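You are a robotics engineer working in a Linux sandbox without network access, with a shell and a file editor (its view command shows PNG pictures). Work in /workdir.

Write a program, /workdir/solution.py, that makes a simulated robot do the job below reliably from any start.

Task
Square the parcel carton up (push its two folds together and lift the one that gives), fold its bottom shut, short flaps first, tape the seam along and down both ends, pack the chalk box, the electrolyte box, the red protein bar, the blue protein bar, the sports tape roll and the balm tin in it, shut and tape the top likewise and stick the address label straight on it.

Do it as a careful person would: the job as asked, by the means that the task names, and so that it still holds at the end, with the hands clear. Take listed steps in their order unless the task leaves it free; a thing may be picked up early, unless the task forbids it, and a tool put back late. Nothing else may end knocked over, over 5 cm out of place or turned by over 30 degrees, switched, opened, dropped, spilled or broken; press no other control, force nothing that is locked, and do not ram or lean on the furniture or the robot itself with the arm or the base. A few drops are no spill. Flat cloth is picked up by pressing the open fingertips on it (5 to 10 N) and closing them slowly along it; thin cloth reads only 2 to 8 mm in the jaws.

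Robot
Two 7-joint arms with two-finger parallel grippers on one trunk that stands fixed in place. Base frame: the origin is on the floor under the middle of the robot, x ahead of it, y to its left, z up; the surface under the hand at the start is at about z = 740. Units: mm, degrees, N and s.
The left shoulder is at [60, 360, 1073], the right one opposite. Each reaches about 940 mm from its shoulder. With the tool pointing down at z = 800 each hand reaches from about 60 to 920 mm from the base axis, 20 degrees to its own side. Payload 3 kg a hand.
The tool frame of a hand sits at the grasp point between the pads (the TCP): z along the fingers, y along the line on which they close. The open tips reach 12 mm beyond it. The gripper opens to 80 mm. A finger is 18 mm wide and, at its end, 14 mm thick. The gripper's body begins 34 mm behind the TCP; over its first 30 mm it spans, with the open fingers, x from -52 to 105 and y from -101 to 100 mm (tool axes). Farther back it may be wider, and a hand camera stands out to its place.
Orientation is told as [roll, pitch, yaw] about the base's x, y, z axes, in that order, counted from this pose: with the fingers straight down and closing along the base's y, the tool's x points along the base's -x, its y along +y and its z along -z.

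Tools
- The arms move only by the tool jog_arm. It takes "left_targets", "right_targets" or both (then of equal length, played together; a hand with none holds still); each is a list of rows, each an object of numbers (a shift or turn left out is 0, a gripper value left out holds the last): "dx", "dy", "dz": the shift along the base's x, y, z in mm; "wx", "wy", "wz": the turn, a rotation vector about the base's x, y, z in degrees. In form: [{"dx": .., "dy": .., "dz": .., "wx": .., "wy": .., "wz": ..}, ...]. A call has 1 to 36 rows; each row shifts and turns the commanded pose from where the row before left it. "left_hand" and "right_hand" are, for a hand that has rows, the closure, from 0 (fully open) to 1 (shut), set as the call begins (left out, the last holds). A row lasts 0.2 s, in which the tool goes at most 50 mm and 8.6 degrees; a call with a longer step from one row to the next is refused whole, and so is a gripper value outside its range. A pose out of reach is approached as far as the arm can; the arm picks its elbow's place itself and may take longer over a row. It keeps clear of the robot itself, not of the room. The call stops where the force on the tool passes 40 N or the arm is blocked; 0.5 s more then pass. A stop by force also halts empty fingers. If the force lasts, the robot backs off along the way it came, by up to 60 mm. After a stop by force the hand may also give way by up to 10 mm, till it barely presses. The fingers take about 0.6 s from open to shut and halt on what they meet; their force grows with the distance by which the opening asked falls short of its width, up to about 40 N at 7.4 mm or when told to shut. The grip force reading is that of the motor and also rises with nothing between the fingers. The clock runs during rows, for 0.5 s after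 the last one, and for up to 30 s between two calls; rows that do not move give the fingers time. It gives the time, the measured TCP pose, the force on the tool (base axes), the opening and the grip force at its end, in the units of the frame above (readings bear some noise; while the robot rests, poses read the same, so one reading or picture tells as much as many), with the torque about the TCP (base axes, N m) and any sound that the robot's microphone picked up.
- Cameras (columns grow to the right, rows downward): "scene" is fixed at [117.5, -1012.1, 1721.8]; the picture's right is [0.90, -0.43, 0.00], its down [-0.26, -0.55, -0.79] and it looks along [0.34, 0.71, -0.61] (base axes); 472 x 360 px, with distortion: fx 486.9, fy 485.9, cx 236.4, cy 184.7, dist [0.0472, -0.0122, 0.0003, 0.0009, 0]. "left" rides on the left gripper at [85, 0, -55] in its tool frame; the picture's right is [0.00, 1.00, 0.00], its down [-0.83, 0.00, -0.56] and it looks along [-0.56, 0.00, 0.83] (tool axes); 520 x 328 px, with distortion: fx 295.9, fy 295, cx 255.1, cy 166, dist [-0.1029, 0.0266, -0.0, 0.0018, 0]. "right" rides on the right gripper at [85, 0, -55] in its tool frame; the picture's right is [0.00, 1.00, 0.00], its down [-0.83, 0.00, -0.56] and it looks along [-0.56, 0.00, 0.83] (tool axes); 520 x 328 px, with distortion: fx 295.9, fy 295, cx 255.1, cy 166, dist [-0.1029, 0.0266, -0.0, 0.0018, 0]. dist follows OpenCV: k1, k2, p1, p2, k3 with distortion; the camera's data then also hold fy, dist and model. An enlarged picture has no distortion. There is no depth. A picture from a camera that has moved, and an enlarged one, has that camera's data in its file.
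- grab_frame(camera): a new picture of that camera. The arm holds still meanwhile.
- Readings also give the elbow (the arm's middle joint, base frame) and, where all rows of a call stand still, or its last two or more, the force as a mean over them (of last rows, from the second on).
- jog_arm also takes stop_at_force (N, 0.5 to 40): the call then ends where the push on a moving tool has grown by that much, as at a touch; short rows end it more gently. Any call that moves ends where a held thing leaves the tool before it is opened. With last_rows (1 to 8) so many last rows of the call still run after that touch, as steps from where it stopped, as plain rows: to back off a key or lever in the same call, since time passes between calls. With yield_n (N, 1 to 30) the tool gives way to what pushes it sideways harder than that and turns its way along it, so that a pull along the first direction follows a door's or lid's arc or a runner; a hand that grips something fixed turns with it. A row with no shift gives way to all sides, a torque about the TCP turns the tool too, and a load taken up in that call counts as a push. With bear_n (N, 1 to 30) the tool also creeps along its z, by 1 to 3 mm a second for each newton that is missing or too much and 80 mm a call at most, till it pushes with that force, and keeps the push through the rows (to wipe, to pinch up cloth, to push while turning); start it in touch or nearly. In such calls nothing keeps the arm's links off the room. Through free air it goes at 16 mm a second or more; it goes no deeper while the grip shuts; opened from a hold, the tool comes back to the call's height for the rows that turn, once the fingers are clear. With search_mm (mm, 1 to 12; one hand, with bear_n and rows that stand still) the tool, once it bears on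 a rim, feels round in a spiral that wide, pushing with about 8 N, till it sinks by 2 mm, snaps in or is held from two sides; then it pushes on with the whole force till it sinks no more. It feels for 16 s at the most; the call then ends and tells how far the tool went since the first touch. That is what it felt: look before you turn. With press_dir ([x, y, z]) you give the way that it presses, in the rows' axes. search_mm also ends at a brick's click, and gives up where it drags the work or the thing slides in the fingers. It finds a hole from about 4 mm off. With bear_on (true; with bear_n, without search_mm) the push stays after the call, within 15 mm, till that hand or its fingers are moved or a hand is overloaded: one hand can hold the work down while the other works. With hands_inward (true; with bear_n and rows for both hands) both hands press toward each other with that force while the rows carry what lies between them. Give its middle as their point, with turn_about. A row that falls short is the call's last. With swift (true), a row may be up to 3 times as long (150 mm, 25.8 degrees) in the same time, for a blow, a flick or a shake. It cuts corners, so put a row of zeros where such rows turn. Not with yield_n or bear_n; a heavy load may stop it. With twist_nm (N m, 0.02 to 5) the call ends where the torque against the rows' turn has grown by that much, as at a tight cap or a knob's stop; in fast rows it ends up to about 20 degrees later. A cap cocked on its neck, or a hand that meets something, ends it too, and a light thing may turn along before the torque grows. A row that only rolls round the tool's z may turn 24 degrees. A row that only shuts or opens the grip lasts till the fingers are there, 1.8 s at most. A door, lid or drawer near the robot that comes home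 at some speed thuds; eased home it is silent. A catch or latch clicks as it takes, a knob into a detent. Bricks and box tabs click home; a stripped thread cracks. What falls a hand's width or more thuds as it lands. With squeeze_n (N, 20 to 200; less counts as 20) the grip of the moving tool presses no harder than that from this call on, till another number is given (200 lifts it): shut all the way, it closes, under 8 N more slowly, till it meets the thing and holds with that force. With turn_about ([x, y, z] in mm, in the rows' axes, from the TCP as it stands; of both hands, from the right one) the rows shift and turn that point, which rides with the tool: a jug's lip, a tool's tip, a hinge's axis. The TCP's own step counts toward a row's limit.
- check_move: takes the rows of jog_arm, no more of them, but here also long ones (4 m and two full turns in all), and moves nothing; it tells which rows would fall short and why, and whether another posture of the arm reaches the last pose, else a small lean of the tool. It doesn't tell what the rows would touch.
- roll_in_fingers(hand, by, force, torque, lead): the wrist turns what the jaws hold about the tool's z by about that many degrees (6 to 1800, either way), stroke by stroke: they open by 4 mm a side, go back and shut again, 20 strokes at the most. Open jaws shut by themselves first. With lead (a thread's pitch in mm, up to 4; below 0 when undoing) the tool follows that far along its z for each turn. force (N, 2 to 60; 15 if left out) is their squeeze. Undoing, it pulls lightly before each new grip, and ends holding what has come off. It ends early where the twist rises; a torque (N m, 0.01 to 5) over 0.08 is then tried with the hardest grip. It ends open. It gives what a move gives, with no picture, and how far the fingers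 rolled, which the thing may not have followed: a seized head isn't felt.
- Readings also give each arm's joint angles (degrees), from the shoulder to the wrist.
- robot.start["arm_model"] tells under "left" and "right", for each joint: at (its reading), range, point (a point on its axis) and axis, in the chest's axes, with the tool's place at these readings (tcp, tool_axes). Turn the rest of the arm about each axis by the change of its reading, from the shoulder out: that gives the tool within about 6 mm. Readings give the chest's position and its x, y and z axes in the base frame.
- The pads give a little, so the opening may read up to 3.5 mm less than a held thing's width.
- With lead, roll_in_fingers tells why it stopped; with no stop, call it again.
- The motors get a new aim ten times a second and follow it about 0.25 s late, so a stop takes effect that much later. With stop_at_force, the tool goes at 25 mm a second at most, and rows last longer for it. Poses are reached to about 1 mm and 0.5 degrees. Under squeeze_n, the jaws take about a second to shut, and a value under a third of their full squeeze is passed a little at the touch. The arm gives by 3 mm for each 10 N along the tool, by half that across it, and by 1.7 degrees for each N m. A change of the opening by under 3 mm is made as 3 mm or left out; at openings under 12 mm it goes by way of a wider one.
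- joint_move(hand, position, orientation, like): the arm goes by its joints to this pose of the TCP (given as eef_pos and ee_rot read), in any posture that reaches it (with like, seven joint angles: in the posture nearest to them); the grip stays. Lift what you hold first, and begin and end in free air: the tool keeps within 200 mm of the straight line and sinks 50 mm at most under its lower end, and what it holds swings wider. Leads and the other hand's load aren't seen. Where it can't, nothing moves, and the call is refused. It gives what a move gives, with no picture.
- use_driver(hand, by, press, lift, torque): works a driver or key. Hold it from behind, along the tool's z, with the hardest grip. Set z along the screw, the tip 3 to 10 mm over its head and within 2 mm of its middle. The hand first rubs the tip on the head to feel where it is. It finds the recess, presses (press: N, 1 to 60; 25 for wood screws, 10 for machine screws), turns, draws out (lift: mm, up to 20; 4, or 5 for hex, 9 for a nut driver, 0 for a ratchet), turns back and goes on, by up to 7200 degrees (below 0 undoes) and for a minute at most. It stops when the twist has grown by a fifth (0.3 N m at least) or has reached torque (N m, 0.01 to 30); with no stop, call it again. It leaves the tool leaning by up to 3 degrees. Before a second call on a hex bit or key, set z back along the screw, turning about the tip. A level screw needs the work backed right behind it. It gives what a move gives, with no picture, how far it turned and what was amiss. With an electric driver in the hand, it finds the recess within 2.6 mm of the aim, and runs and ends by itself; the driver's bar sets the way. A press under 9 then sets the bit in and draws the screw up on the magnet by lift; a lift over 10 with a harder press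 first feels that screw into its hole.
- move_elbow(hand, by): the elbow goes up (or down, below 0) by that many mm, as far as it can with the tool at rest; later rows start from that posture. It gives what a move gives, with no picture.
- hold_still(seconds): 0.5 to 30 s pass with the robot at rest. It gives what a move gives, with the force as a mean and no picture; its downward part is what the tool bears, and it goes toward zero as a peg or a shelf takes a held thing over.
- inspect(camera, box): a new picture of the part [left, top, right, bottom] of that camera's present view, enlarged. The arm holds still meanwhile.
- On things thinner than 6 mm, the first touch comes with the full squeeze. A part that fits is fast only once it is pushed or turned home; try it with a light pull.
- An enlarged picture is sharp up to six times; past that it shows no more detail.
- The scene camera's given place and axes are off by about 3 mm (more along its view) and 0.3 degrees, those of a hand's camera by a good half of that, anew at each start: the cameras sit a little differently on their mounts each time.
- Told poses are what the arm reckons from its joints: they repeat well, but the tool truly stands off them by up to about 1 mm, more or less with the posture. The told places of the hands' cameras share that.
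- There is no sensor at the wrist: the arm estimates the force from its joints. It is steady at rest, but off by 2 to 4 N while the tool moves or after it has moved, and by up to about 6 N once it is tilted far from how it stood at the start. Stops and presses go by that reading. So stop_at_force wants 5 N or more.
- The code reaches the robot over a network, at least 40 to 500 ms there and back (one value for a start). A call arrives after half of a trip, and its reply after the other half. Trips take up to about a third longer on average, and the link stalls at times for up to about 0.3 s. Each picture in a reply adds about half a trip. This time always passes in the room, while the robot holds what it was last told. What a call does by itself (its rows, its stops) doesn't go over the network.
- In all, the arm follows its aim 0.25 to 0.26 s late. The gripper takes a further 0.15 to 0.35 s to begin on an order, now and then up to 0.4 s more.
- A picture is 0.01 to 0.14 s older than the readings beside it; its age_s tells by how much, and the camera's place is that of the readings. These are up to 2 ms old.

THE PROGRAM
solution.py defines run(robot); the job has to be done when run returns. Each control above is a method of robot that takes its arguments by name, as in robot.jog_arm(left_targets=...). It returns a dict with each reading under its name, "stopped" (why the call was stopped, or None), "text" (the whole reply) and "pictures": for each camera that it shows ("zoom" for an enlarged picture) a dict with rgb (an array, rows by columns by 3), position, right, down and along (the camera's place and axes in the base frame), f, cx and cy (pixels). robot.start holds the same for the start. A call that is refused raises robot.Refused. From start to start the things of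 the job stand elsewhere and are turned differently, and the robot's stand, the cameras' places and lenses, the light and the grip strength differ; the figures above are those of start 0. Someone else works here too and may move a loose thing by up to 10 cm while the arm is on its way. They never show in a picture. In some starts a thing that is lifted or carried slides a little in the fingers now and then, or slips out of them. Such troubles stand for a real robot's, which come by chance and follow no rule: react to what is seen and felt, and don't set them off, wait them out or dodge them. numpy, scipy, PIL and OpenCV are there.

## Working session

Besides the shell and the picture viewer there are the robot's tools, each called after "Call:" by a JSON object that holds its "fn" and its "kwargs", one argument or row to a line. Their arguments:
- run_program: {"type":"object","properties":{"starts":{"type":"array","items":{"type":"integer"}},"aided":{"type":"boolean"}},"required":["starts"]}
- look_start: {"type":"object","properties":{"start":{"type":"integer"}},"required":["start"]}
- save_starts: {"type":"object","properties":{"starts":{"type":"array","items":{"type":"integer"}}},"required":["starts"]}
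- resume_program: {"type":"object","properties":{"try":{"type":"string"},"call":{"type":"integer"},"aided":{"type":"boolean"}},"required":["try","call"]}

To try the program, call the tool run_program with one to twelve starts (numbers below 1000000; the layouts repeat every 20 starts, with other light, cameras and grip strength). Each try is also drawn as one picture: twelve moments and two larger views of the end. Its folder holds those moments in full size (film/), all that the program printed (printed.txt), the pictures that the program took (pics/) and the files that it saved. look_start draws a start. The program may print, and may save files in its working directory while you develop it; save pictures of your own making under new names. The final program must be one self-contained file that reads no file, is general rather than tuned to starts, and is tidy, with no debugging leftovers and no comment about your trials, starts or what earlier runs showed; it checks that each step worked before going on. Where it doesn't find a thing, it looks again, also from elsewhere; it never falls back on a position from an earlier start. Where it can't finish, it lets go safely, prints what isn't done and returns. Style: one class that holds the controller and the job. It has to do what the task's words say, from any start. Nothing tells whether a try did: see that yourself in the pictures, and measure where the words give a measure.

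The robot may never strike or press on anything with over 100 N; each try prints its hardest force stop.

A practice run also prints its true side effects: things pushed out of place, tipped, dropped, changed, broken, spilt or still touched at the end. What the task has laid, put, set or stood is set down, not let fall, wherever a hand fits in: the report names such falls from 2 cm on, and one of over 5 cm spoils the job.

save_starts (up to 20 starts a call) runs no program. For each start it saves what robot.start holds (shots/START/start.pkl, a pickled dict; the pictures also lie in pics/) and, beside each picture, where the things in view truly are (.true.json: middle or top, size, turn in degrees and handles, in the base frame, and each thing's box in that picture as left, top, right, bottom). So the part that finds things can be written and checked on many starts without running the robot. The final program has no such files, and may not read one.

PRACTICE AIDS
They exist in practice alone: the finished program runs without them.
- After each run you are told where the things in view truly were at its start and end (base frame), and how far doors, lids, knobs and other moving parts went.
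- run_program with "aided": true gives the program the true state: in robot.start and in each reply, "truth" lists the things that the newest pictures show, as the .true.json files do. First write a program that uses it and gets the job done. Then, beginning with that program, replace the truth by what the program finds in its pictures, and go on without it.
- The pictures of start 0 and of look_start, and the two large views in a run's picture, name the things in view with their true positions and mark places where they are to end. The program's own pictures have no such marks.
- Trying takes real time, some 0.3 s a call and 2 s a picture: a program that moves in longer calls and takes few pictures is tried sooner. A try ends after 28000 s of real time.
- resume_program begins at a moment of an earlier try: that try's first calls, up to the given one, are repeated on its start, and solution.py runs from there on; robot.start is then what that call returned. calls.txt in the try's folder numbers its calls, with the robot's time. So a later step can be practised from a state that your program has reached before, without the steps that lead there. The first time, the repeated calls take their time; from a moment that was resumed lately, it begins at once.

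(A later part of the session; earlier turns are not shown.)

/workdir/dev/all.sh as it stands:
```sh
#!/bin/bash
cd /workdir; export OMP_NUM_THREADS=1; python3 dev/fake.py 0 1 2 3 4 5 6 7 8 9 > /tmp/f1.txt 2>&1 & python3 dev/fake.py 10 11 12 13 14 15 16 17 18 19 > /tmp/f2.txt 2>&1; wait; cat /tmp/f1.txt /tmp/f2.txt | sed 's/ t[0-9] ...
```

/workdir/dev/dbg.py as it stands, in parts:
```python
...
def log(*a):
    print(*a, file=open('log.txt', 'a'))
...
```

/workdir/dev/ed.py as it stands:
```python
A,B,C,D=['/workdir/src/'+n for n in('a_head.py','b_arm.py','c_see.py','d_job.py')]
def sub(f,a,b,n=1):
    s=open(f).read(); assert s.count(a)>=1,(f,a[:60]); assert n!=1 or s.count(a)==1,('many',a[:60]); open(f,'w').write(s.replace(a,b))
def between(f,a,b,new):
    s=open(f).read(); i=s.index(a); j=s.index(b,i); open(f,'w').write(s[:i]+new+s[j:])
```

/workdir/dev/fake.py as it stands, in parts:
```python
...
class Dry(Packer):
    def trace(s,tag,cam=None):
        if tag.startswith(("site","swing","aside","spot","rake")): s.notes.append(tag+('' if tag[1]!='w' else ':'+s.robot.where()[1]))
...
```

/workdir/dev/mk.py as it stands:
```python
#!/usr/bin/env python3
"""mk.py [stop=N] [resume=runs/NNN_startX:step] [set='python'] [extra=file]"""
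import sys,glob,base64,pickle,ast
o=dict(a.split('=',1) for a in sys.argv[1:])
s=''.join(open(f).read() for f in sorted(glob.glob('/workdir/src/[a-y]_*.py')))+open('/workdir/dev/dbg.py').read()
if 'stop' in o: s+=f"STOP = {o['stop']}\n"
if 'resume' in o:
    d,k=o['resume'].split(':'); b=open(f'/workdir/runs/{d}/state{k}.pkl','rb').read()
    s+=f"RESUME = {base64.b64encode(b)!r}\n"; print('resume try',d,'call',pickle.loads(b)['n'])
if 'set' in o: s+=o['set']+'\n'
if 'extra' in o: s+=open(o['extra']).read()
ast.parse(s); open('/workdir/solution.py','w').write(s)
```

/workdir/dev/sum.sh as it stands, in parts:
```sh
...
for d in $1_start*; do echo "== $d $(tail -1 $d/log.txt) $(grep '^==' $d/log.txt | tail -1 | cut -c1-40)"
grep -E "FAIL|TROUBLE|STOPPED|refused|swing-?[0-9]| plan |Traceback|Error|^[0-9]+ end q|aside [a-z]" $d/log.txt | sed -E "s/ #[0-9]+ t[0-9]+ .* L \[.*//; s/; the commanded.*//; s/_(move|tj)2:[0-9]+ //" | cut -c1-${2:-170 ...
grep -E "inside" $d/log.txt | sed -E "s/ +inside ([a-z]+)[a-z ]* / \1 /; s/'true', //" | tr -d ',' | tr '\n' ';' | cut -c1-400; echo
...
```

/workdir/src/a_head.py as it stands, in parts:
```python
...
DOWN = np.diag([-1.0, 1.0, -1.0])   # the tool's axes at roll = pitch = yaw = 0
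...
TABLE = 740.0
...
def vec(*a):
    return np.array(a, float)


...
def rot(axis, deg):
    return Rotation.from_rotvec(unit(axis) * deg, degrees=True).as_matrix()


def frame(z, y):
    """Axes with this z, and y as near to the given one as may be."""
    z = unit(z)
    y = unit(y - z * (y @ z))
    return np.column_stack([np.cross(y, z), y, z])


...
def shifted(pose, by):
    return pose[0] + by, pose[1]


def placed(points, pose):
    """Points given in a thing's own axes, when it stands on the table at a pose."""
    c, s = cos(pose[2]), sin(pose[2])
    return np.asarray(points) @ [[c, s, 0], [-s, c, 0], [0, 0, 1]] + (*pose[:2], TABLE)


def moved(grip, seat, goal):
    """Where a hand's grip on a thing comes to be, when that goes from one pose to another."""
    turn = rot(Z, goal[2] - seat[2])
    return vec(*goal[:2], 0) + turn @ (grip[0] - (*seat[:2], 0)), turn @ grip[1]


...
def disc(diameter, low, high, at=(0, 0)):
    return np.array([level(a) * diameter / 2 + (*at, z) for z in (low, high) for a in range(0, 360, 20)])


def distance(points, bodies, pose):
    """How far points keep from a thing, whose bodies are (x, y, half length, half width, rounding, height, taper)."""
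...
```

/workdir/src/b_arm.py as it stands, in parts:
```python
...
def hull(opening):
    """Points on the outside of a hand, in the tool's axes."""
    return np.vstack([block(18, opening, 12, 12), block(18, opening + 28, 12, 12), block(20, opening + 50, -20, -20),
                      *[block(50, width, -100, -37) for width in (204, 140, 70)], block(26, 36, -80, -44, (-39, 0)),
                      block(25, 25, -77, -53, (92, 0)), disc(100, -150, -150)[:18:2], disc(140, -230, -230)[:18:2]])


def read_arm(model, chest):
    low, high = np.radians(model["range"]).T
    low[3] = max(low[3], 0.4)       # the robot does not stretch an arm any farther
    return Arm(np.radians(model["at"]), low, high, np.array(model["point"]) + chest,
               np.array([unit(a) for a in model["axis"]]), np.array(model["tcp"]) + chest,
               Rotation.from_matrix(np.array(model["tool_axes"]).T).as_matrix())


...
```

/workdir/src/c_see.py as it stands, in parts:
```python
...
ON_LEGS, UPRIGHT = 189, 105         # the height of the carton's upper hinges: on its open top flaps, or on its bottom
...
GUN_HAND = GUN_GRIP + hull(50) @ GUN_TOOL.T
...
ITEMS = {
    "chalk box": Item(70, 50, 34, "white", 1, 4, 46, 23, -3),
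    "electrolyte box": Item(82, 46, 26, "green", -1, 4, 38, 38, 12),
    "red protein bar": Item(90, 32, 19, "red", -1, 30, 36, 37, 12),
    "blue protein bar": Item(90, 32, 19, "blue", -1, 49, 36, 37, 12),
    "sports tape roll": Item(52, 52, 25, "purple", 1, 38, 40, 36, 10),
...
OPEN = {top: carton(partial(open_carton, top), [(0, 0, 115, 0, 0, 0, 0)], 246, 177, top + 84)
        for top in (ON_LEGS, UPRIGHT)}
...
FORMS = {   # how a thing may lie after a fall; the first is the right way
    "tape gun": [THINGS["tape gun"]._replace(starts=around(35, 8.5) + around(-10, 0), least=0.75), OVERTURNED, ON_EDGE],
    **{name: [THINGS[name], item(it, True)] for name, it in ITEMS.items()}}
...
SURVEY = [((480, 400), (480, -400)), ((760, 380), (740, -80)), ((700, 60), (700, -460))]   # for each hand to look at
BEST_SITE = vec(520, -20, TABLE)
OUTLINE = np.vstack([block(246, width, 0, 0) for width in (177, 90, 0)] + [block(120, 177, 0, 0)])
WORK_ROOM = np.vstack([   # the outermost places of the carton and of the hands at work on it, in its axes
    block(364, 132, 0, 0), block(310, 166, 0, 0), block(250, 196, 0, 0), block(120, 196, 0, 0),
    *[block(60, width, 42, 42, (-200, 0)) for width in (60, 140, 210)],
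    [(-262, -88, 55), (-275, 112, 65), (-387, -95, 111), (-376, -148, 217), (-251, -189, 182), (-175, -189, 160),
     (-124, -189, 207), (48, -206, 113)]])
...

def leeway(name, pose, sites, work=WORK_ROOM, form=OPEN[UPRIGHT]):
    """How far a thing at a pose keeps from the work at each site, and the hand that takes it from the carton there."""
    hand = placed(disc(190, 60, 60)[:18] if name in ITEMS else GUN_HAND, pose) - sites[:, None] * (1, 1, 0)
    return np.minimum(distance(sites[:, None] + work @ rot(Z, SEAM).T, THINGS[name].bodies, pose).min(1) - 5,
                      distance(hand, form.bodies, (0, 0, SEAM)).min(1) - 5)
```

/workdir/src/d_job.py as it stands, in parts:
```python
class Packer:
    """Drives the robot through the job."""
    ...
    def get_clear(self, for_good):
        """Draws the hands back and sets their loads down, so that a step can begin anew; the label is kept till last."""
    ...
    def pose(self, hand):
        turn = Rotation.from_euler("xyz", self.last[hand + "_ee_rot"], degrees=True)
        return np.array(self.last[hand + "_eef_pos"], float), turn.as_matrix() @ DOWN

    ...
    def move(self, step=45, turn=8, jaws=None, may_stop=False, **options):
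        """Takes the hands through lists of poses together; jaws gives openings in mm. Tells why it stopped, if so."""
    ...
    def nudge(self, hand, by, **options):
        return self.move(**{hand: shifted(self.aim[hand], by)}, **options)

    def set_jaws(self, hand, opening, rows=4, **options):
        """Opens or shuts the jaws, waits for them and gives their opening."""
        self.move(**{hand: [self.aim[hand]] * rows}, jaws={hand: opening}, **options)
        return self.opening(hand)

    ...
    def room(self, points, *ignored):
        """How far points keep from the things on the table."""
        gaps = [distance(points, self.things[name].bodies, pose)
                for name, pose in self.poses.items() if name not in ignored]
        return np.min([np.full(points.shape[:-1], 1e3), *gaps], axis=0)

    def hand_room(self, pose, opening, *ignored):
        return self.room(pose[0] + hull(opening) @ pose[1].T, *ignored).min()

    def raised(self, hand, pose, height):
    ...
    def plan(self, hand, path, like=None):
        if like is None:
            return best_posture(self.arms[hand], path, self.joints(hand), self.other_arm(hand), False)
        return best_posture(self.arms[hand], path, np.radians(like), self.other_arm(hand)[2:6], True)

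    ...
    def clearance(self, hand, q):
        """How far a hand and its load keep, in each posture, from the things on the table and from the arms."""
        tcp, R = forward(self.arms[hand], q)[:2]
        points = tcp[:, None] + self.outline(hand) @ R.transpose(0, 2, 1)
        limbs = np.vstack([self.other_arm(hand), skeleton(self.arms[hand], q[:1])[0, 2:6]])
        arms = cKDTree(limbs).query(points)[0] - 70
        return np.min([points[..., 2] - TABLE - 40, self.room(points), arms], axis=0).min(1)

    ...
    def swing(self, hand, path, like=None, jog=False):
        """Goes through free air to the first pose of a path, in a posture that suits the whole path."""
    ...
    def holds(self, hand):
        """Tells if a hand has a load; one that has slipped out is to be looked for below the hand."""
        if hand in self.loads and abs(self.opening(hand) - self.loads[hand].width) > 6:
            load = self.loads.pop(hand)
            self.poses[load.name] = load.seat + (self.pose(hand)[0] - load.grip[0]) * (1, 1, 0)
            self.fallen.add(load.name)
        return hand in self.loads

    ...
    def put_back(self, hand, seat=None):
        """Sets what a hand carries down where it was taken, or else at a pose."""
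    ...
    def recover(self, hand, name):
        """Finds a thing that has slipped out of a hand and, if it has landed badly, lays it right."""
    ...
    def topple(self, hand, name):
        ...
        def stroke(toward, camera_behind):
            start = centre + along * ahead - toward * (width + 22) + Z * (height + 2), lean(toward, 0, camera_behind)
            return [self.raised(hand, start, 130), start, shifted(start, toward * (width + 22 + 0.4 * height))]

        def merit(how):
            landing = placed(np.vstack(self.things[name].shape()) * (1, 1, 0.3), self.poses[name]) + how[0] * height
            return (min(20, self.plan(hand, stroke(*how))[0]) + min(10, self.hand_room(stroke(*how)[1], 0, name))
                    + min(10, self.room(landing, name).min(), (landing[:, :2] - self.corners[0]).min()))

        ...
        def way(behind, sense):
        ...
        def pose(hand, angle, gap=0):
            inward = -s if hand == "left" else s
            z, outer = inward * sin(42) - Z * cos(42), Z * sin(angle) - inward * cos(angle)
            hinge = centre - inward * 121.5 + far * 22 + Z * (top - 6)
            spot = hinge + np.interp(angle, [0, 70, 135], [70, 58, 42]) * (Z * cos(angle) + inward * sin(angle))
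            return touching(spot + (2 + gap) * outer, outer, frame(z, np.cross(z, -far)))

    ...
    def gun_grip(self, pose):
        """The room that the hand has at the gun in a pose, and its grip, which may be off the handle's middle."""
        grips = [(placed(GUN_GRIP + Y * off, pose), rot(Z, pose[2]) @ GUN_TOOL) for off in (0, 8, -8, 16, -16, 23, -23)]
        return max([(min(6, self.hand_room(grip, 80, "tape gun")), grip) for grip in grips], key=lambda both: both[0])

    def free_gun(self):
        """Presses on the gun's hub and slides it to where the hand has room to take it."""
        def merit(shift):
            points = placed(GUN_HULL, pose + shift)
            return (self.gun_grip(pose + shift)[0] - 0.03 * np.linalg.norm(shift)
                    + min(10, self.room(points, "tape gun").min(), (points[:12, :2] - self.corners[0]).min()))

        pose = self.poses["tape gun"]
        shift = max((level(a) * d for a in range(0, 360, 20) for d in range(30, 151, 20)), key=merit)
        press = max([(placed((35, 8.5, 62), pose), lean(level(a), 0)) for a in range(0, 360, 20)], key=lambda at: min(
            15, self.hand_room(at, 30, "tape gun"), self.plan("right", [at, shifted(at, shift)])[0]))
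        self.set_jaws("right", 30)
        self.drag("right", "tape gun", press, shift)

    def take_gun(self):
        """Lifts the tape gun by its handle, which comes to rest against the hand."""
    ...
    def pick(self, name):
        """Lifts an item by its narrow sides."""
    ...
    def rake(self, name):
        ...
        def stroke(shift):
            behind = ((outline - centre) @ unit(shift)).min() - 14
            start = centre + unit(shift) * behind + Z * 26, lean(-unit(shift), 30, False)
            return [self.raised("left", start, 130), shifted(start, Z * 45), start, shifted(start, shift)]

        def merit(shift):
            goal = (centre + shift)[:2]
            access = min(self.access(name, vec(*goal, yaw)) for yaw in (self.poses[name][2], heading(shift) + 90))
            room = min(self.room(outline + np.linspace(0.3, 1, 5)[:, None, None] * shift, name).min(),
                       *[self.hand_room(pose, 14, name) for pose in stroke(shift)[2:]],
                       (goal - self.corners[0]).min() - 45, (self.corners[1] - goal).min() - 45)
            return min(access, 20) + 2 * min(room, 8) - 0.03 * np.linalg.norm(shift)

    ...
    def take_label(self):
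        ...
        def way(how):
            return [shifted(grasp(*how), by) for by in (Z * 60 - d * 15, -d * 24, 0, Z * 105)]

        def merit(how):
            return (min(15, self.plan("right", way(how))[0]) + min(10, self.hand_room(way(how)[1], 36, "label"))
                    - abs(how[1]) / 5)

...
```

```bash
cd /workdir; cat > /tmp/e5.py <<'E'
exec(open('/workdir/dev/ed.py').read())
import re
sub(B,'''def read_arm(''','''def wrist(pose, base):
    """Points round the underside of the wrist, which stands off from the tool's axis toward the arm's base."""
    toward = frame(pose[1][:, 2], (base - pose[0]) * (1, 1, 0))[:, 1]
    return pose[0] - 207 * pose[1][:, 2] + 88 * toward + disc(120, -55, -55)[:18:2]


def read_arm(''')
sub(D,'''    def hand_room(self, pose, opening, *ignored):
        return self.room(pose[0] + hull(opening) @ pose[1].T, *ignored).min()
''','''    def hand_room(self, hand, pose, opening, *ignored):
        points = np.vstack([pose[0] + hull(opening) @ pose[1].T, wrist(pose, self.arms[hand].points[0])])
        return self.room(points, *ignored).min()
''')
s=open(D).read()
s=s.replace("self.hand_room(stroke(*how)[1]","self.hand_room(hand, stroke(*how)[1]").replace('self.hand_room(grip, 80','self.hand_room("right", grip, 80').replace('self.hand_room(at, 30','self.hand_room("right", at, 30').replace('self.hand_room(way(how)','self.hand_room("right", way(how)').replace('self.hand_room(grip, ','self.hand_room("left", grip, ').replace('self.hand_room(pose, 14','self.hand_room("left", pose, 14')
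open(D,'w').write(s)
between(C,"def leeway(","    return np.minimum(distance(sites",'''def leeway(name, pose, sites, work=WORK_ROOM, form=OPEN[UPRIGHT]):
    """How far a thing at a pose keeps from the work at each site, and the hand that takes it from the carton there."""
    hand = placed(GUN_HAND, pose)
    if name in ITEMS:
        hand = np.vstack([placed(disc(190, 60, 60)[:18], pose), wrist((placed(Z * 20, pose), DOWN), LEFT_SHOULDER)])
    hand = hand - sites[:, None] * (1, 1, 0)
''')
sub(C,"BEST_SITE = ","LEFT_SHOULDER = vec(60, 360, 1073)\nBEST_SITE = ")
E
python3 /tmp/e5.py; grep -n "hand_room" src/d_job.py | cut -c1-140; cp /tmp/f1.txt /tmp/f1o.txt; cp /tmp/f2.txt /tmp/f2o.txt; cat /tmp/f1o.txt /tmp/f2o.txt | grep -o -E "^[0-9]+ site \[[^]]*\]" | tr '\n' ';'; echo; dev/all.sh | cut -c1-330
```

```text
128:    def hand_room(self, hand, pose, opening, *ignored):
402:            return (min(20, self.plan(hand, stroke(*how))[0]) + min(10, self.hand_room(hand, stroke(*how)[1], 0, name))
805:        return max([(min(6, self.hand_room("right", grip, 80, "tape gun")), grip) for grip in grips], key=lambda both: both[0])
817:            15, self.hand_room("right", at, 30, "tape gun"), self.plan("right", [at, shifted(at, shift)])[0]))
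977:        return min(max(self.hand_room("left", grip, ITEMS[name].width + 26, name) for grip in grips(name, pose)),
983:            return (3 * min(10, self.hand_room("left", grip, width + 26, name)) + 2 * grip[1][:, 0] @ self.aim["left"][1][:, 0]
995:        self.trace("room %d" % self.hand_room("left", grip, width + 26, name), None)
1011:                       *[self.hand_room("left", pose, 14, name) for pose in stroke(shift)[2:]],
1065:            return (min(15, self.plan("right", way(how))[0]) + min(10, self.hand_room("right", way(how)[1], 36, "label"))
0 site [530. -20.];1 site [515. -60.];2 site [580. -10.];3 site [520. -40.];4 site [520. -20.];5 site [580. -25.];6 site [480. -35.];7 site [485. -35.];10 site [530. -40.];11 site [505. -35.];12 site [580. -20.];13 site [480. -35.];14 site [520. -20.];15 site [530. -20.];16 site [520. -20.];17 site [530. -20.];18 site [530. -20.];19 site [490. -30.];
0 site [530. -20.] room 87 reach 0 spot 23 30 aside tape gun [ 480. -380. -77.] spot 26 30 tape.r.JOINT=8
1 site [515. -60.] room 91 reach 40 open_tube.l.chalk=-12 tape.r.JOINT=4
2 site [580. -10.] room 96 reach 0 pick.l.JOINT=4
3 site [520. -40.] room 48 reach 22 spot 25 30 aside red protein bar [ 600. 300. -101.] tape.r.JOINT=6
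4 site [520. -20.] room 24 reach 2 spot 10 30 aside tape gun [ 600. -320. -28.] spot 11 30 tape.r.JOINT=8 tape.r.ARMS=1
5 site [580. -25.] room 99 reach 0 
6 site [480. -35.] room 14 reach 3 spot 15 30 aside tape gun [ 700. -340. 2.] spot 15 30 rake [104. -60. 0.] merit 32 put_back.r.JOINT=7 open_tube.l.blue=-5 fold_short.l.JOINT=9 tape.r.JOINT=7 tape.r.ARMS=-0 rake.l.JOINT=3 rake.l.red=-8
7 site [485. -35.] room 17 reach 4 spot 23 30 aside tape gun [ 700. -500. -1.] spot 23 30 rake [116. -31. 0.] merit 32 tape.r.JOINT=7 tape.r.ARMS=0 pick.l.JOINT=8 rake.l.JOINT=6 rake.l.red=-8
8 site [580. -20.] room 88 reach 0 
9 site [480. -35.] room 14 reach 3 spot 15 30 aside tape gun [ 720. -280. 2.] spot 15 30 rake [-60. 0. 0.] merit 24 rake [85. 85. 0.] merit 14 put_back.r.JOINT=8 fold_short.l.JOINT=9 tape.r.JOINT=7 tape.r.ARMS=-0 rake.l.chalk=-23 rake.l.red=-8
10 site [530. -40.] room 110 reach 0 open_tube.l.blue=-4 tape.r.JOINT=8
11 site [490. -40.] room 113 reach 10 stand_up.l.ARMS=-2 tape.r.JOINT=7 pick.l.leaflet=-8
12 site [580. -20.] room 90 reach 0 open_tube.l.red=-12 open_tube.l.blue=-15 pick.l.JOINT=6
13 site [480. -35.] room 14 reach 3 spot 9 30 aside tape gun [ 740. -340. 2.] spot 31 30 aside electrolyte box [600. 260. 123.] spot 9 30 rake [100. 0. 0.] merit 33 fold_short.l.JOINT=9 tape.r.JOINT=7 tape.r.ARMS=-0 rake.l.balm=-11
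14 site [520. -20.] room 20 reach 2 spot 4 30 aside tape gun [ 380. -240. -66.] spot 9 30 tape.r.JOINT=8 tape.r.ARMS=1
15 site [530. -20.] room 129 reach 0 tape.r.JOINT=8
16 site [520. -20.] room 24 reach 2 spot 10 30 aside tape gun [ 600. -320. -28.] spot 11 30 rake [ 39. -10. 0.] merit 34 rake [60. 0. 0.] merit 34 tape.r.JOINT=8 tape.r.ARMS=1 rake.l.chalk=-20 rake.l.red=-8 pick.l.JOINT=5
17 site [530. -20.] room 26 reach 0 spot 9 30 aside tape gun [ 600. -340. 6.] spot 9 30 tape.r.JOINT=8
18 site [530. -20.] room 81 reach 0 spot 35 30 aside tape gun [ 620. -360. 7.] spot 35 30 tape.r.JOINT=8
19 site [490. -30.] room 21 reach 1 rake [80. 0. 0.] merit 33 tape.r.JOINT=7 tape.r.ARMS=-2 rake.l.sports=-14
```

```bash
cd /workdir
cat > dev/e_drop.py <<'E'

def _drop(self, k):
    rng = np.random.default_rng(int(self.robot.start['right_eef_pos'][0] * 10) + 17 * k)
    load = self.loads['right']; seat = self.gun_home
    g = moved(load.grip, load.seat, seat)
    for _ in range(30):
        R = rot(Z, rng.uniform(-20, 20)) @ rot(X, (70, -70, 0)[k] + rng.uniform(-10, 10)) @ rot(Y, rng.uniform(0, 10) + 40 * (k == 2))
        p = (vec(seat[0] - 45, seat[1] - 10, TABLE + rng.uniform(130, 170) + 70 * (k == 2)), R @ g[1])
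        if self.plan('right', [p])[0] > 10 and self.clearance('right', self.plan('right', [p])[1][None])[0] > -10: break
    self.swing('right', [p])
    self.set_jaws('right', 60, 8); self.holds('right')
    self.trace('dropped')
    log('   TRUE', [(t['centre'], t['yaw'], t['tilt']) for n, t in self.robot.T.items() if 'gun' in n])
    self.get_clear(False)
def _redo(self):
    self.take_gun(); self.put_back('right', self.gun_home)
def _again(self, k):
    self.take_gun(); _drop(self, k)
def _edge(self, name):
    self.pick(name); load = self.loads['left']; g = load.grip
    ps = [(g[0] + Z * 85, rot(g[1][:, 0], a) @ g[1]) for a in (72, -72)]
    p = max(ps, key=lambda p: min(self.plan('left', [p])[0], self.hand_room('left', p, 60)))
    self.swing('left', [shifted(p, Z * 100), p]); self.move(left=p)
    self.set_jaws('left', 80, 8); self.holds('left'); self.nudge('left', Z * 100)
    self.trace('dropped')
    log('   TRUE', [(t['centre'], t['yaw'], t['tilt']) for n, t in self.robot.T.items() if n.endswith(name)])
def _repick(self, name):
    self.pick(name); self.put_back('left')
def _steps(self):
    return ([('survey', self.survey)]
      + [s for n in ('red protein bar', 'electrolyte box', 'sports tape roll') for s in (('edge', partial(_edge, self, n)), ('repick', partial(_repick, self, n)))]
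      + [s for k in range(3) for s in (('drop', partial(_again, self, k)), ('redo', partial(_redo, self)))])
Packer.steps = _steps
E
python3 dev/mk.py extra=dev/e_drop.py set='MAXT=2'
```

```text
(no output)
```

Call:
{"fn": "run_program", "kwargs": {
  "starts": [8,10,18],
  "aided": true
}}

```text
start 8: the program ran to its end; ended at 544 s after 327 calls; force stops 0; side effects: salts box was dropped, not set down; electrolyte box was let fall 6 cm into its place; picture: runs/089_start8/film.png
truly, at the start (base frame, mm): parcel carton middle [661.0, 30.0, 742.0], turned -117.0 degrees; chalk box middle [561.0, 460.0, 757.0], turned -175.0 degrees; parcel carton inside top [621.0, 50.0, 828.0], turned -117.0 degrees; electrolyte box middle [722.0, 309.0, 753.0], turned 175.0 degrees; red protein bar middle [549.0, 341.0, 749.0], turned 23.0 degrees; blue protein bar middle [822.0, 171.0, 749.0], turned -81.0 degrees; sports tape roll middle [732.0, 475.0, 752.0], turned 108.0 degrees; balm tin middle [500.0, 251.0, 751.0], turned -15.0 degrees; address label middle [794.0, -465.0, 815.0], turned -93.0 degrees; parcel carton back wall middle [584.0, -121.0, 752.0], turned to 178.0 degrees (shut 90.0, open 0.0); parcel carton back top flap middle [667.0, -164.0, 752.0], turned to 0.0 degrees (shut 90.0, open 0.0); parcel carton right wall middle [568.0, -153.0, 745.0], turned to 2.0 degrees (shut 90.0, open 0.0); parcel carton right top flap middle [648.0, -193.0, 745.0], turned to -0.0 degrees (shut 90.0, open 0.0); parcel carton left bottom flap middle [597.0, 102.0, 749.0], turned to 0.0 degrees (shut 90.0, open 0.0); parcel carton back bottom flap middle [500.0, -79.0, 752.0], turned to 0.0 degrees (shut 90.0, open 0.0); parcel carton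 right bottom flap middle [488.0, -112.0, 745.0], turned to -0.0 degrees (shut 90.0, open 0.0)
truly, at the end (base frame, mm): chalk box middle [561.0, 460.0, 757.0], turned -175.0 degrees; parcel carton inside top [601.0, 79.0, 828.0], turned -112.0 degrees; electrolyte box middle [732.0, 337.0, 753.0], turned -178.0 degrees; red protein bar middle [544.0, 365.0, 749.0], turned 55.0 degrees; blue protein bar middle [822.0, 171.0, 749.0], turned -81.0 degrees; sports tape roll middle [734.0, 386.0, 752.0], turned 117.0 degrees; balm tin middle [500.0, 251.0, 751.0], turned -15.0 degrees; address label middle [794.0, -465.0, 815.0], turned -93.0 degrees; parcel carton front bottom flap middle [556.0, 97.0, 742.0], turned to 0.2 degrees (shut 90.0, open 0.0); parcel carton left bottom flap middle [572.0, 128.0, 748.0], turned to 0.2 degrees (shut 90.0, open 0.0); parcel carton back bottom flap middle [493.0, -61.0, 752.0], turned to -0.2 degrees (shut 90.0, open 0.0); parcel carton right bottom flap middle [483.0, -95.0, 745.0], turned to 0.3 degrees (shut 90.0, open 0.0); parcel carton left wall middle [656.0, 95.0, 749.0], turned to 2.0 degrees (shut 90.0, open 0.0)
truly, parts that move: parcel carton back wall turns from 90 (shut) to 0 (open) degrees: 178 at the start, 178 to 178 on the way, 178 at the end; parcel carton back top flap turns from 90 (shut) to 0 (open) degrees: 0 at the start, 0 to 0.1 on the way, 0.1 at the end; parcel carton right wall turns from 90 (shut) to 0 (open) degrees: 2 at the start, 2 to 2 on the way, 2 at the end; parcel carton right top flap turns from 90 (shut) to 0 (open) degrees: -0 at the start, -0 to 0.2 on the way, 0.2 at the end; parcel carton left bottom flap turns from 90 (shut) to 0 (open) degrees: 0 at the start, 0 to 0.2 on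 the way, 0.2 at the end; parcel carton back bottom flap turns from 90 (shut) to 0 (open) degrees: 0 at the start, -0.2 to 0 on the way, -0.2 at the end; parcel carton right bottom flap turns from 90 (shut) to 0 (open) degrees: -0 at the start, -0 to 0.3 on the way, 0.3 at the end; parcel carton front bottom flap turns from 90 (shut) to 0 (open) degrees: 0 at the start, 0 to 0.2 on the way, 0.2 at the end
Trouble in trying to redo: the tape gun is not to be found
Trouble in trying to redo: the tape gun is not to be found
Trouble in trying to redo: the tape gun is not to be found

start 10: the program ran to its end; ended at 425 s after 204 calls; force stops 0; side effects: nut bar was dropped, not set down; red protein bar was let fall 7 cm into its place; picture: runs/089_start10/film.png
truly, at the start (base frame, mm): parcel carton middle [588.0, 15.0, 742.0], turned -90.0 degrees; chalk box middle [784.0, 39.0, 757.0], turned 159.0 degrees; parcel carton inside top [543.0, 15.0, 828.0], turned -90.0 degrees; electrolyte box middle [683.0, 218.0, 753.0], turned -129.0 degrees; red protein bar middle [449.0, 349.0, 749.0], turned 103.0 degrees; blue protein bar middle [548.0, 220.0, 749.0], turned -94.0 degrees; sports tape roll middle [573.0, 413.0, 752.0], turned -169.0 degrees; balm tin middle [742.0, 323.0, 751.0], turned -67.0 degrees; address label middle [663.0, -515.0, 815.0], turned -90.0 degrees; parcel carton back wall middle [588.0, -155.0, 752.0], turned to 178.0 degrees (shut 90.0, open 0.0); parcel carton right wall middle [588.0, -190.0, 745.0], turned to 2.0 degrees (shut 90.0, open 0.0); parcel carton back bottom flap middle [494.0, -155.0, 752.0], turned to 0.0 degrees (shut 90.0, open 0.0); parcel carton right bottom flap middle [498.0, -190.0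, 745.0], turned to -0.0 degrees (shut 90.0, open 0.0); parcel carton back top flap middle [682.0, -155.0, 752.0], turned to 0.0 degrees (shut 90.0, open 0.0); parcel carton front bottom flap middle [494.0, 15.0, 742.0], turned to 0.0 degrees (shut 90.0, open 0.0); red tape gun middle [587.0, -356.0, 769.0], turned 2.0 degrees
truly, at the end (base frame, mm): parcel carton middle [588.0, 15.0, 742.0], turned -90.0 degrees; chalk box middle [784.0, 39.0, 757.0], turned 159.0 degrees; parcel carton inside top [543.0, 15.0, 828.0], turned -90.0 degrees; electrolyte box middle [683.0, 218.0, 753.0], turned -129.0 degrees; red protein bar middle [435.0, 351.0, 756.0], turned 111.0 degrees; blue protein bar middle [548.0, 220.0, 749.0], turned -94.0 degrees; sports tape roll middle [573.0, 413.0, 752.0], turned -169.0 degrees; balm tin middle [742.0, 323.0, 751.0], turned -67.0 degrees; address label middle [663.0, -515.0, 815.0], turned -90.0 degrees; parcel carton left bottom flap middle [498.0, 50.0, 749.0], turned to 0.0 degrees (shut 90.0, open 0.0); parcel carton left wall middle [588.0, 50.0, 749.0], turned to 2.0 degrees (shut 90.0, open 0.0); parcel carton front bottom flap middle [494.0, 15.0, 742.0], turned to 0.0 degrees (shut 90.0, open 0.0); parcel carton left top flap middle [678.0, 50.0, 749.0], turned to 0.0 degrees (shut 90.0, open 0.0); parcel carton front top flap middle [682.0, 15.0, 742.0], turned to 0.0 degrees (shut 90.0, open 0.0)
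truly, parts that move: parcel carton back wall turns from 90 (shut) to 0 (open) degrees: 178 at the start, 178 to 178 on the way, 178 at the end; parcel carton right wall turns from 90 (shut) to 0 (open) degrees: 2 at the start, 2 to 2 on the way, 2 at the end; parcel carton back bottom flap turns from 90 (shut) to 0 (open) degrees: 0 at the start, 0 to 0 on the way, 0 at the end; parcel carton right bottom flap turns from 90 (shut) to 0 (open) degrees: -0 at the start, -0 to -0 on the way, -0 at the end; parcel carton back top flap turns from 90 (shut) to 0 (open) degrees: 0 at the start, 0 to 0 on the way, 0 at the end; parcel carton front bottom flap turns from 90 (shut) to 0 (open) degrees: 0 at the start, 0 to 0 on the way, 0 at the end; parcel carton left bottom flap turns from 90 (shut) to 0 (open) degrees: 0 at the start, 0 to 0 on the way, 0 at the end; parcel carton left wall turns from 90 (shut) to 0 (open) degrees: 2 at the start, 2 to 2 on the way, 2 at the end
Trouble in trying to repick: the red protein bar does not come to lie the right way
Trouble in trying to repick: the red protein bar does not come to lie the right way
Trouble in trying to repick: the red protein bar does not come to lie the right way

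start 18: the program ran to its end; ended at 207 s after 116 calls; force stops 0; side effects: nut bar is still touched; picture: runs/089_start18/film.png
truly, at the start (base frame, mm): parcel carton middle [532.0, 140.0, 742.0], turned -83.0 degrees; chalk box middle [754.0, 200.0, 757.0], turned 104.0 degrees; parcel carton inside top [487.0, 135.0, 828.0], turned -83.0 degrees; electrolyte box middle [747.0, 308.0, 753.0], turned 172.0 degrees; red protein bar middle [758.0, 43.0, 749.0], turned 81.0 degrees; blue protein bar middle [461.0, 391.0, 749.0], turned 127.0 degrees; sports tape roll middle [568.0, 330.0, 752.0], turned -148.0 degrees; balm tin middle [664.0, 421.0, 751.0], turned -153.0 degrees; address label middle [691.0, -513.0, 815.0], turned -108.0 degrees; parcel carton back bottom flap middle [458.0, -40.0, 752.0], turned to 0.0 degrees (shut 90.0, open 0.0); parcel carton right bottom flap middle [466.0, -74.0, 745.0], turned to -0.0 degrees (shut 90.0, open 0.0); parcel carton back wall middle [551.0, -29.0, 752.0], turned to 178.0 degrees (shut 90.0, open 0.0); parcel carton left bottom flap middle [438.0, 164.0, 749.0], turned to 0.0 degrees (shut 90.0, open 0.0); parcel carton back top flap middle [644.0, -18.0, 752.0], turned to 0.0 degrees (shut 90.0, open 0.0); parcel carton left wall middle [528.0, 175.0, 749.0], turned to 2.0 degrees (shut 90.0, open 0.0); parcel carton front bottom flap middle [439.0, 129.0, 742.0], turned to 0.0 degrees (shut 90.0, open 0.0)
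truly, at the end (base frame, mm): chalk box middle [754.0, 200.0, 757.0], turned 104.0 degrees; parcel carton inside top [487.0, 135.0, 828.0], turned -83.0 degrees; electrolyte box middle [747.0, 308.0, 753.0], turned 172.0 degrees; red protein bar middle [745.0, 48.0, 889.0], turned 58.0 degrees; blue protein bar middle [461.0, 391.0, 749.0], turned 127.0 degrees; sports tape roll middle [568.0, 330.0, 752.0], turned -148.0 degrees; address label middle [691.0, -513.0, 815.0], turned -108.0 degrees; parcel carton back top flap middle [644.0, -18.0, 752.0], turned to 0.0 degrees (shut 90.0, open 0.0); parcel carton right top flap middle [644.0, -54.0, 745.0], turned to -0.0 degrees (shut 90.0, open 0.0); parcel carton front top flap middle [625.0, 150.0, 742.0], turned to 0.0 degrees (shut 90.0, open 0.0); parcel carton left top flap middle [617.0, 185.0, 749.0], turned to 0.0 degrees (shut 90.0, open 0.0); leaflet middle [931.0, -73.0, 873.0], turned -91.0 degrees; parcel carton back wall middle [551.0, -29.0, 752.0], turned to 178.0 degrees (shut 90.0, open 0.0); parcel carton right wall middle [555.0, -64.0, 745.0], turned to 2.0 degrees (shut 90.0, open 0.0); parcel carton left wall middle [528.0, 175.0, 749.0], turned to 2.0 degrees (shut 90.0, open 0.0); parcel carton back bottom flap middle [458.0, -40.0, 752.0], turned to 0.0 degrees (shut 90.0, open 0.0)
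truly, parts that move: parcel carton back bottom flap turns from 90 (shut) to 0 (open) degrees: 0 at the start, 0 to 0 on the way, 0 at the end; parcel carton right bottom flap turns from 90 (shut) to 0 (open) degrees: -0 at the start, -0 to -0 on the way, -0 at the end; parcel carton back wall turns from 90 (shut) to 0 (open) degrees: 178 at the start, 178 to 178 on the way, 178 at the end; parcel carton left bottom flap turns from 90 (shut) to 0 (open) degrees: 0 at the start, 0 to 0 on the way, 0 at the end; parcel carton back top flap turns from 90 (shut) to 0 (open) degrees: 0 at the start, 0 to 0 on the way, 0 at the end; parcel carton left wall turns from 90 (shut) to 0 (open) degrees: 2 at the start, 2 to 2 on the way, 2 at the end; parcel carton front bottom flap turns from 90 (shut) to 0 (open) degrees: 0 at the start, 0 to 0 on the way, 0 at the end; parcel carton right top flap turns from 90 (shut) to 0 (open) degrees: -0 at the start, -0 to -0 on the way, -0 at the end
Trouble in trying to edge: left hand out of reach, approached as far as the arm can: row 2 (row 2: joint 5 at its end (1 is at the shoulder); short by 6.0 mm and 0.0 degrees)
Trouble in trying to edge: left hand out of reach, approached as far as the arm can: row 1 (row 1: joint 5, 7 at its end (1 is at the shoulder); short by 1.0 mm and 5.0 degrees)
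Trouble in trying to edge: left hand out of reach, approached as far as the arm can: row 2 (row 2: joint 5 at its end (1 is at the shoulder); short by 16.0 mm and 0.0 degrees)
```

```bash
cd /workdir/runs; for s in 8 10; do echo "=== $s"; sed -n '/== edge/,$p' 089_start$s/log.txt | grep -v -E "^ +(left|right) |lifted|0.00 0.00 0.00 *$|q0.00 None|room [0-9]+ #" | sed -E 's/_(move|tj)2:[0-9]+ //; s/; the commanded.*//; s/ #[0-9]+ t[0-9]+ .*L \[([^ ]*) o[0-9.]* m([0-9]*)/ L[\1 m\2/' | cut -c1-120 | head -$((s==8?62:22)); done
```

```text
=== 8
== edge step 1 #10 t9
14   see red protein bar q0.98 [543, 338, 203] err -5.6 -2.9 0.1 
15   see red protein bar q0.90 [546, 339, 203] err -2.8 -2.1 -0.5 
17 dropped L[2,3,-2] m46 R [2,1,-1] o80.0 m58
   TRUE [([543.0, 365.0, 749.0], 55.0, 0)]
== repick step 2 #27 t46
      forms 0.93 0.70 ([543.0, 365.0, 749.0], 55.0, 0)
19   see red protein bar q0.93 [540, 364, 55] err -3.4 -1.0 0.4 
20   see red protein bar q0.99 [540, 361, 55] err -2.8 -4.2 0.1 
21   see red protein bar q0.91 [542, 363, 55] err -1.2 -2.1 -0.1 
== edge step 3 #48 t85
24   see electrolyte box q0.99 [717, 309, -5] err -4.6 0.2 0.0 
25   see electrolyte box q0.94 [721, 309, -5] err -1.2 -0.3 -0.1 
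27 dropped L[0,1,-4] m58 R [0,2,1] o80.0 m58
   TRUE [([731.0, 338.0, 753.0], -178.0, 0)]
== repick step 4 #65 t115
      forms 0.94 0.65 ([731.0, 338.0, 753.0], -178.0, 0)
29   see electrolyte box q0.94 [727, 337, 1] err -3.9 -0.5 -0.6 
30   see electrolyte box q0.98 [726, 338, 2] err -5.0 -0.1 -0.5 
31   see electrolyte box q0.93 [729, 338, 2] err -2.2 -0.3 0.0 
== edge step 5 #86 t153
34   see sports tape roll q0.81 [730, 474, 0] err -2.2 -0.7 -17.6 
35   see sports tape roll q0.85 [729, 474, 5] err -2.8 -1.4 -13.4 
37 dropped L[-2,1,-2] m52 R [0,1,0] o80.0 m58
   TRUE [([734.0, 387.0, 752.0], 117.0, 0)]
== repick step 6 #103 t183
      forms 0.78 0.74 ([734.0, 387.0, 752.0], 117.0, 0)
39   see sports tape roll q0.78 [730, 387, 0] err -3.5 -0.3 -27.0 
40   see sports tape roll q0.64 [733, 388, -1] err -0.8 0.6 -27.5 FAIL
41   see sports tape roll q0.51 [733, 398, 0] err -0.6 11.3 -26.7 FAIL
42   see sports tape roll q0.64 [733, 388, 1] err -0.7 1.1 -26.5 FAIL
43   see sports tape roll q0.51 [733, 399, 1] err -0.8 11.8 -26.1 FAIL
== drop step 7 #130 t229
46   see tape gun q0.99 [680, -311, 1] err -0.0 1.0 0.8 
47   see tape gun q0.97 [680, -311, 1] err -0.4 0.5 0.9 
49 dropped L[0,2,0] m34 R [-1,3,0] o60.1 m21
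   TRUE [([678.0, -312.0, 769.0], 1.0, 0)]
== redo step 8 #160 t285
      forms 0.97 0.00 0.68 ([678.0, -312.0, 769.0], 1.0, 0)
51   see tape gun q0.97 [679, -310, 1] err 0.7 1.9 0.1 
52   see tape gun q0.99 [678, -311, 1] err -0.2 1.3 0.1 
53   see tape gun q0.97 [677, -311, 1] err -0.9 0.7 0.2 
== drop step 9 #182 t329
56   see tape gun q0.99 [679, -327, 1] err -0.2 1.2 0.2 
57   see tape gun q0.97 [678, -327, 1] err -0.5 0.9 0.5 
59 dropped L[1,2,-2] m47 R [0,4,-2] o60.1 m54
   TRUE [([673.0, -325.0, 828.0], 13.0, 88)]
== redo step 10 #206 t369
      forms 0.52 0.00 0.00 ([725.0, -328.0, 827.0], -15.0, 90)
61   see tape gun q0.52 [757, -322, 149] err 32.5 6.1 -15.8 FAIL
      forms 0.52 0.00 0.00 ([725.0, -328.0, 827.0], -15.0, 90)
62   see tape gun q0.52 [756, -318, 145] err 31.4 9.8 -20.1 FAIL
      forms 0.00 0.00 0.00 ([725.0, -328.0, 827.0], -15.0, 90)
      forms 0.61 0.00 0.13 ([725.0, -328.0, 827.0], -15.0, 90)
64   see tape gun q0.61 [719, -311, 147] err -5.9 17.2 -18.5 FAIL
      forms 0.41 0.00 0.00 ([725.0, -328.0, 827.0], -15.0, 90)
65   see tape gun q0.41 [706, -377, -62] err -18.7 -48.5 43.3 FAIL
      forms 0.44 0.00 0.04 ([725.0, -328.0, 827.0], -15.0, 90)
67   see tape gun q0.44 [700, -362, 285] err -24.8 -34.4 29.6 FAIL
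      forms 0.48 0.00 0.00 ([725.0, -328.0, 827.0], -15.0, 90)
68   see tape gun q0.48 [727, -225, 84] err 1.7 102.8 9.0 FAIL
      forms 0.00 0.00 0.00 ([725.0, -328.0, 827.0], -15.0, 90)
=== 10
== edge step 1 #10 t12
14   see red protein bar q0.99 [447, 352, 103] err -2.0 3.2 0.2 
15   see red protein bar q0.89 [448, 350, 103] err -1.2 1.3 0.3 
17 dropped L[1,-1,2] m65 R [0,1,0] o80.1 m58
   TRUE [([438.0, 348.0, 756.0], 118.0, 90)]
== repick step 2 #27 t53
      forms 0.72 0.94 ([438.0, 348.0, 756.0], 118.0, 90)
19   see red protein bar q0.94 [436, 345, 118] err -1.7 -2.6 0.1 
20   see red protein bar q0.90 [437, 345, 117] err -1.2 -2.6 -1.4 
21 toppled L[1,1,0] m18 R [0,2,0] o80.1 m58
      forms 0.70 0.94 ([464.0, 361.0, 756.0], 117.0, 90)
22   see red protein bar q0.94 [463, 359, -63] err -0.8 -2.0 0.1 
23   see red protein bar q0.79 [466, 363, -65] err 1.7 1.9 -1.9 
24 toppled L[2,0,0] m21 R [0,0,0] o80.1 m58
      forms 0.72 0.94 ([437.0, 349.0, 756.0], 115.0, 90)
25   see red protein bar q0.94 [436, 346, -65] err -1.1 -3.1 0.3 
26   see red protein bar q0.89 [436, 347, -65] err -0.5 -2.1 -0.5 
27 toppled L[1,0,-1] m24 R [0,0,1] o80.1 m58
      forms 0.71 0.94 ([464.0, 362.0, 756.0], 115.0, 90)
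28   see red protein bar q0.94 [463, 359, 115] err -0.6 -3.0 -0.2 
29   see red protein bar q0.84 [465, 363, 115] err 0.5 0.7 0.4 
30 toppled L[1,0,0] m21 R [-2,1,0] o80.1 m58
```

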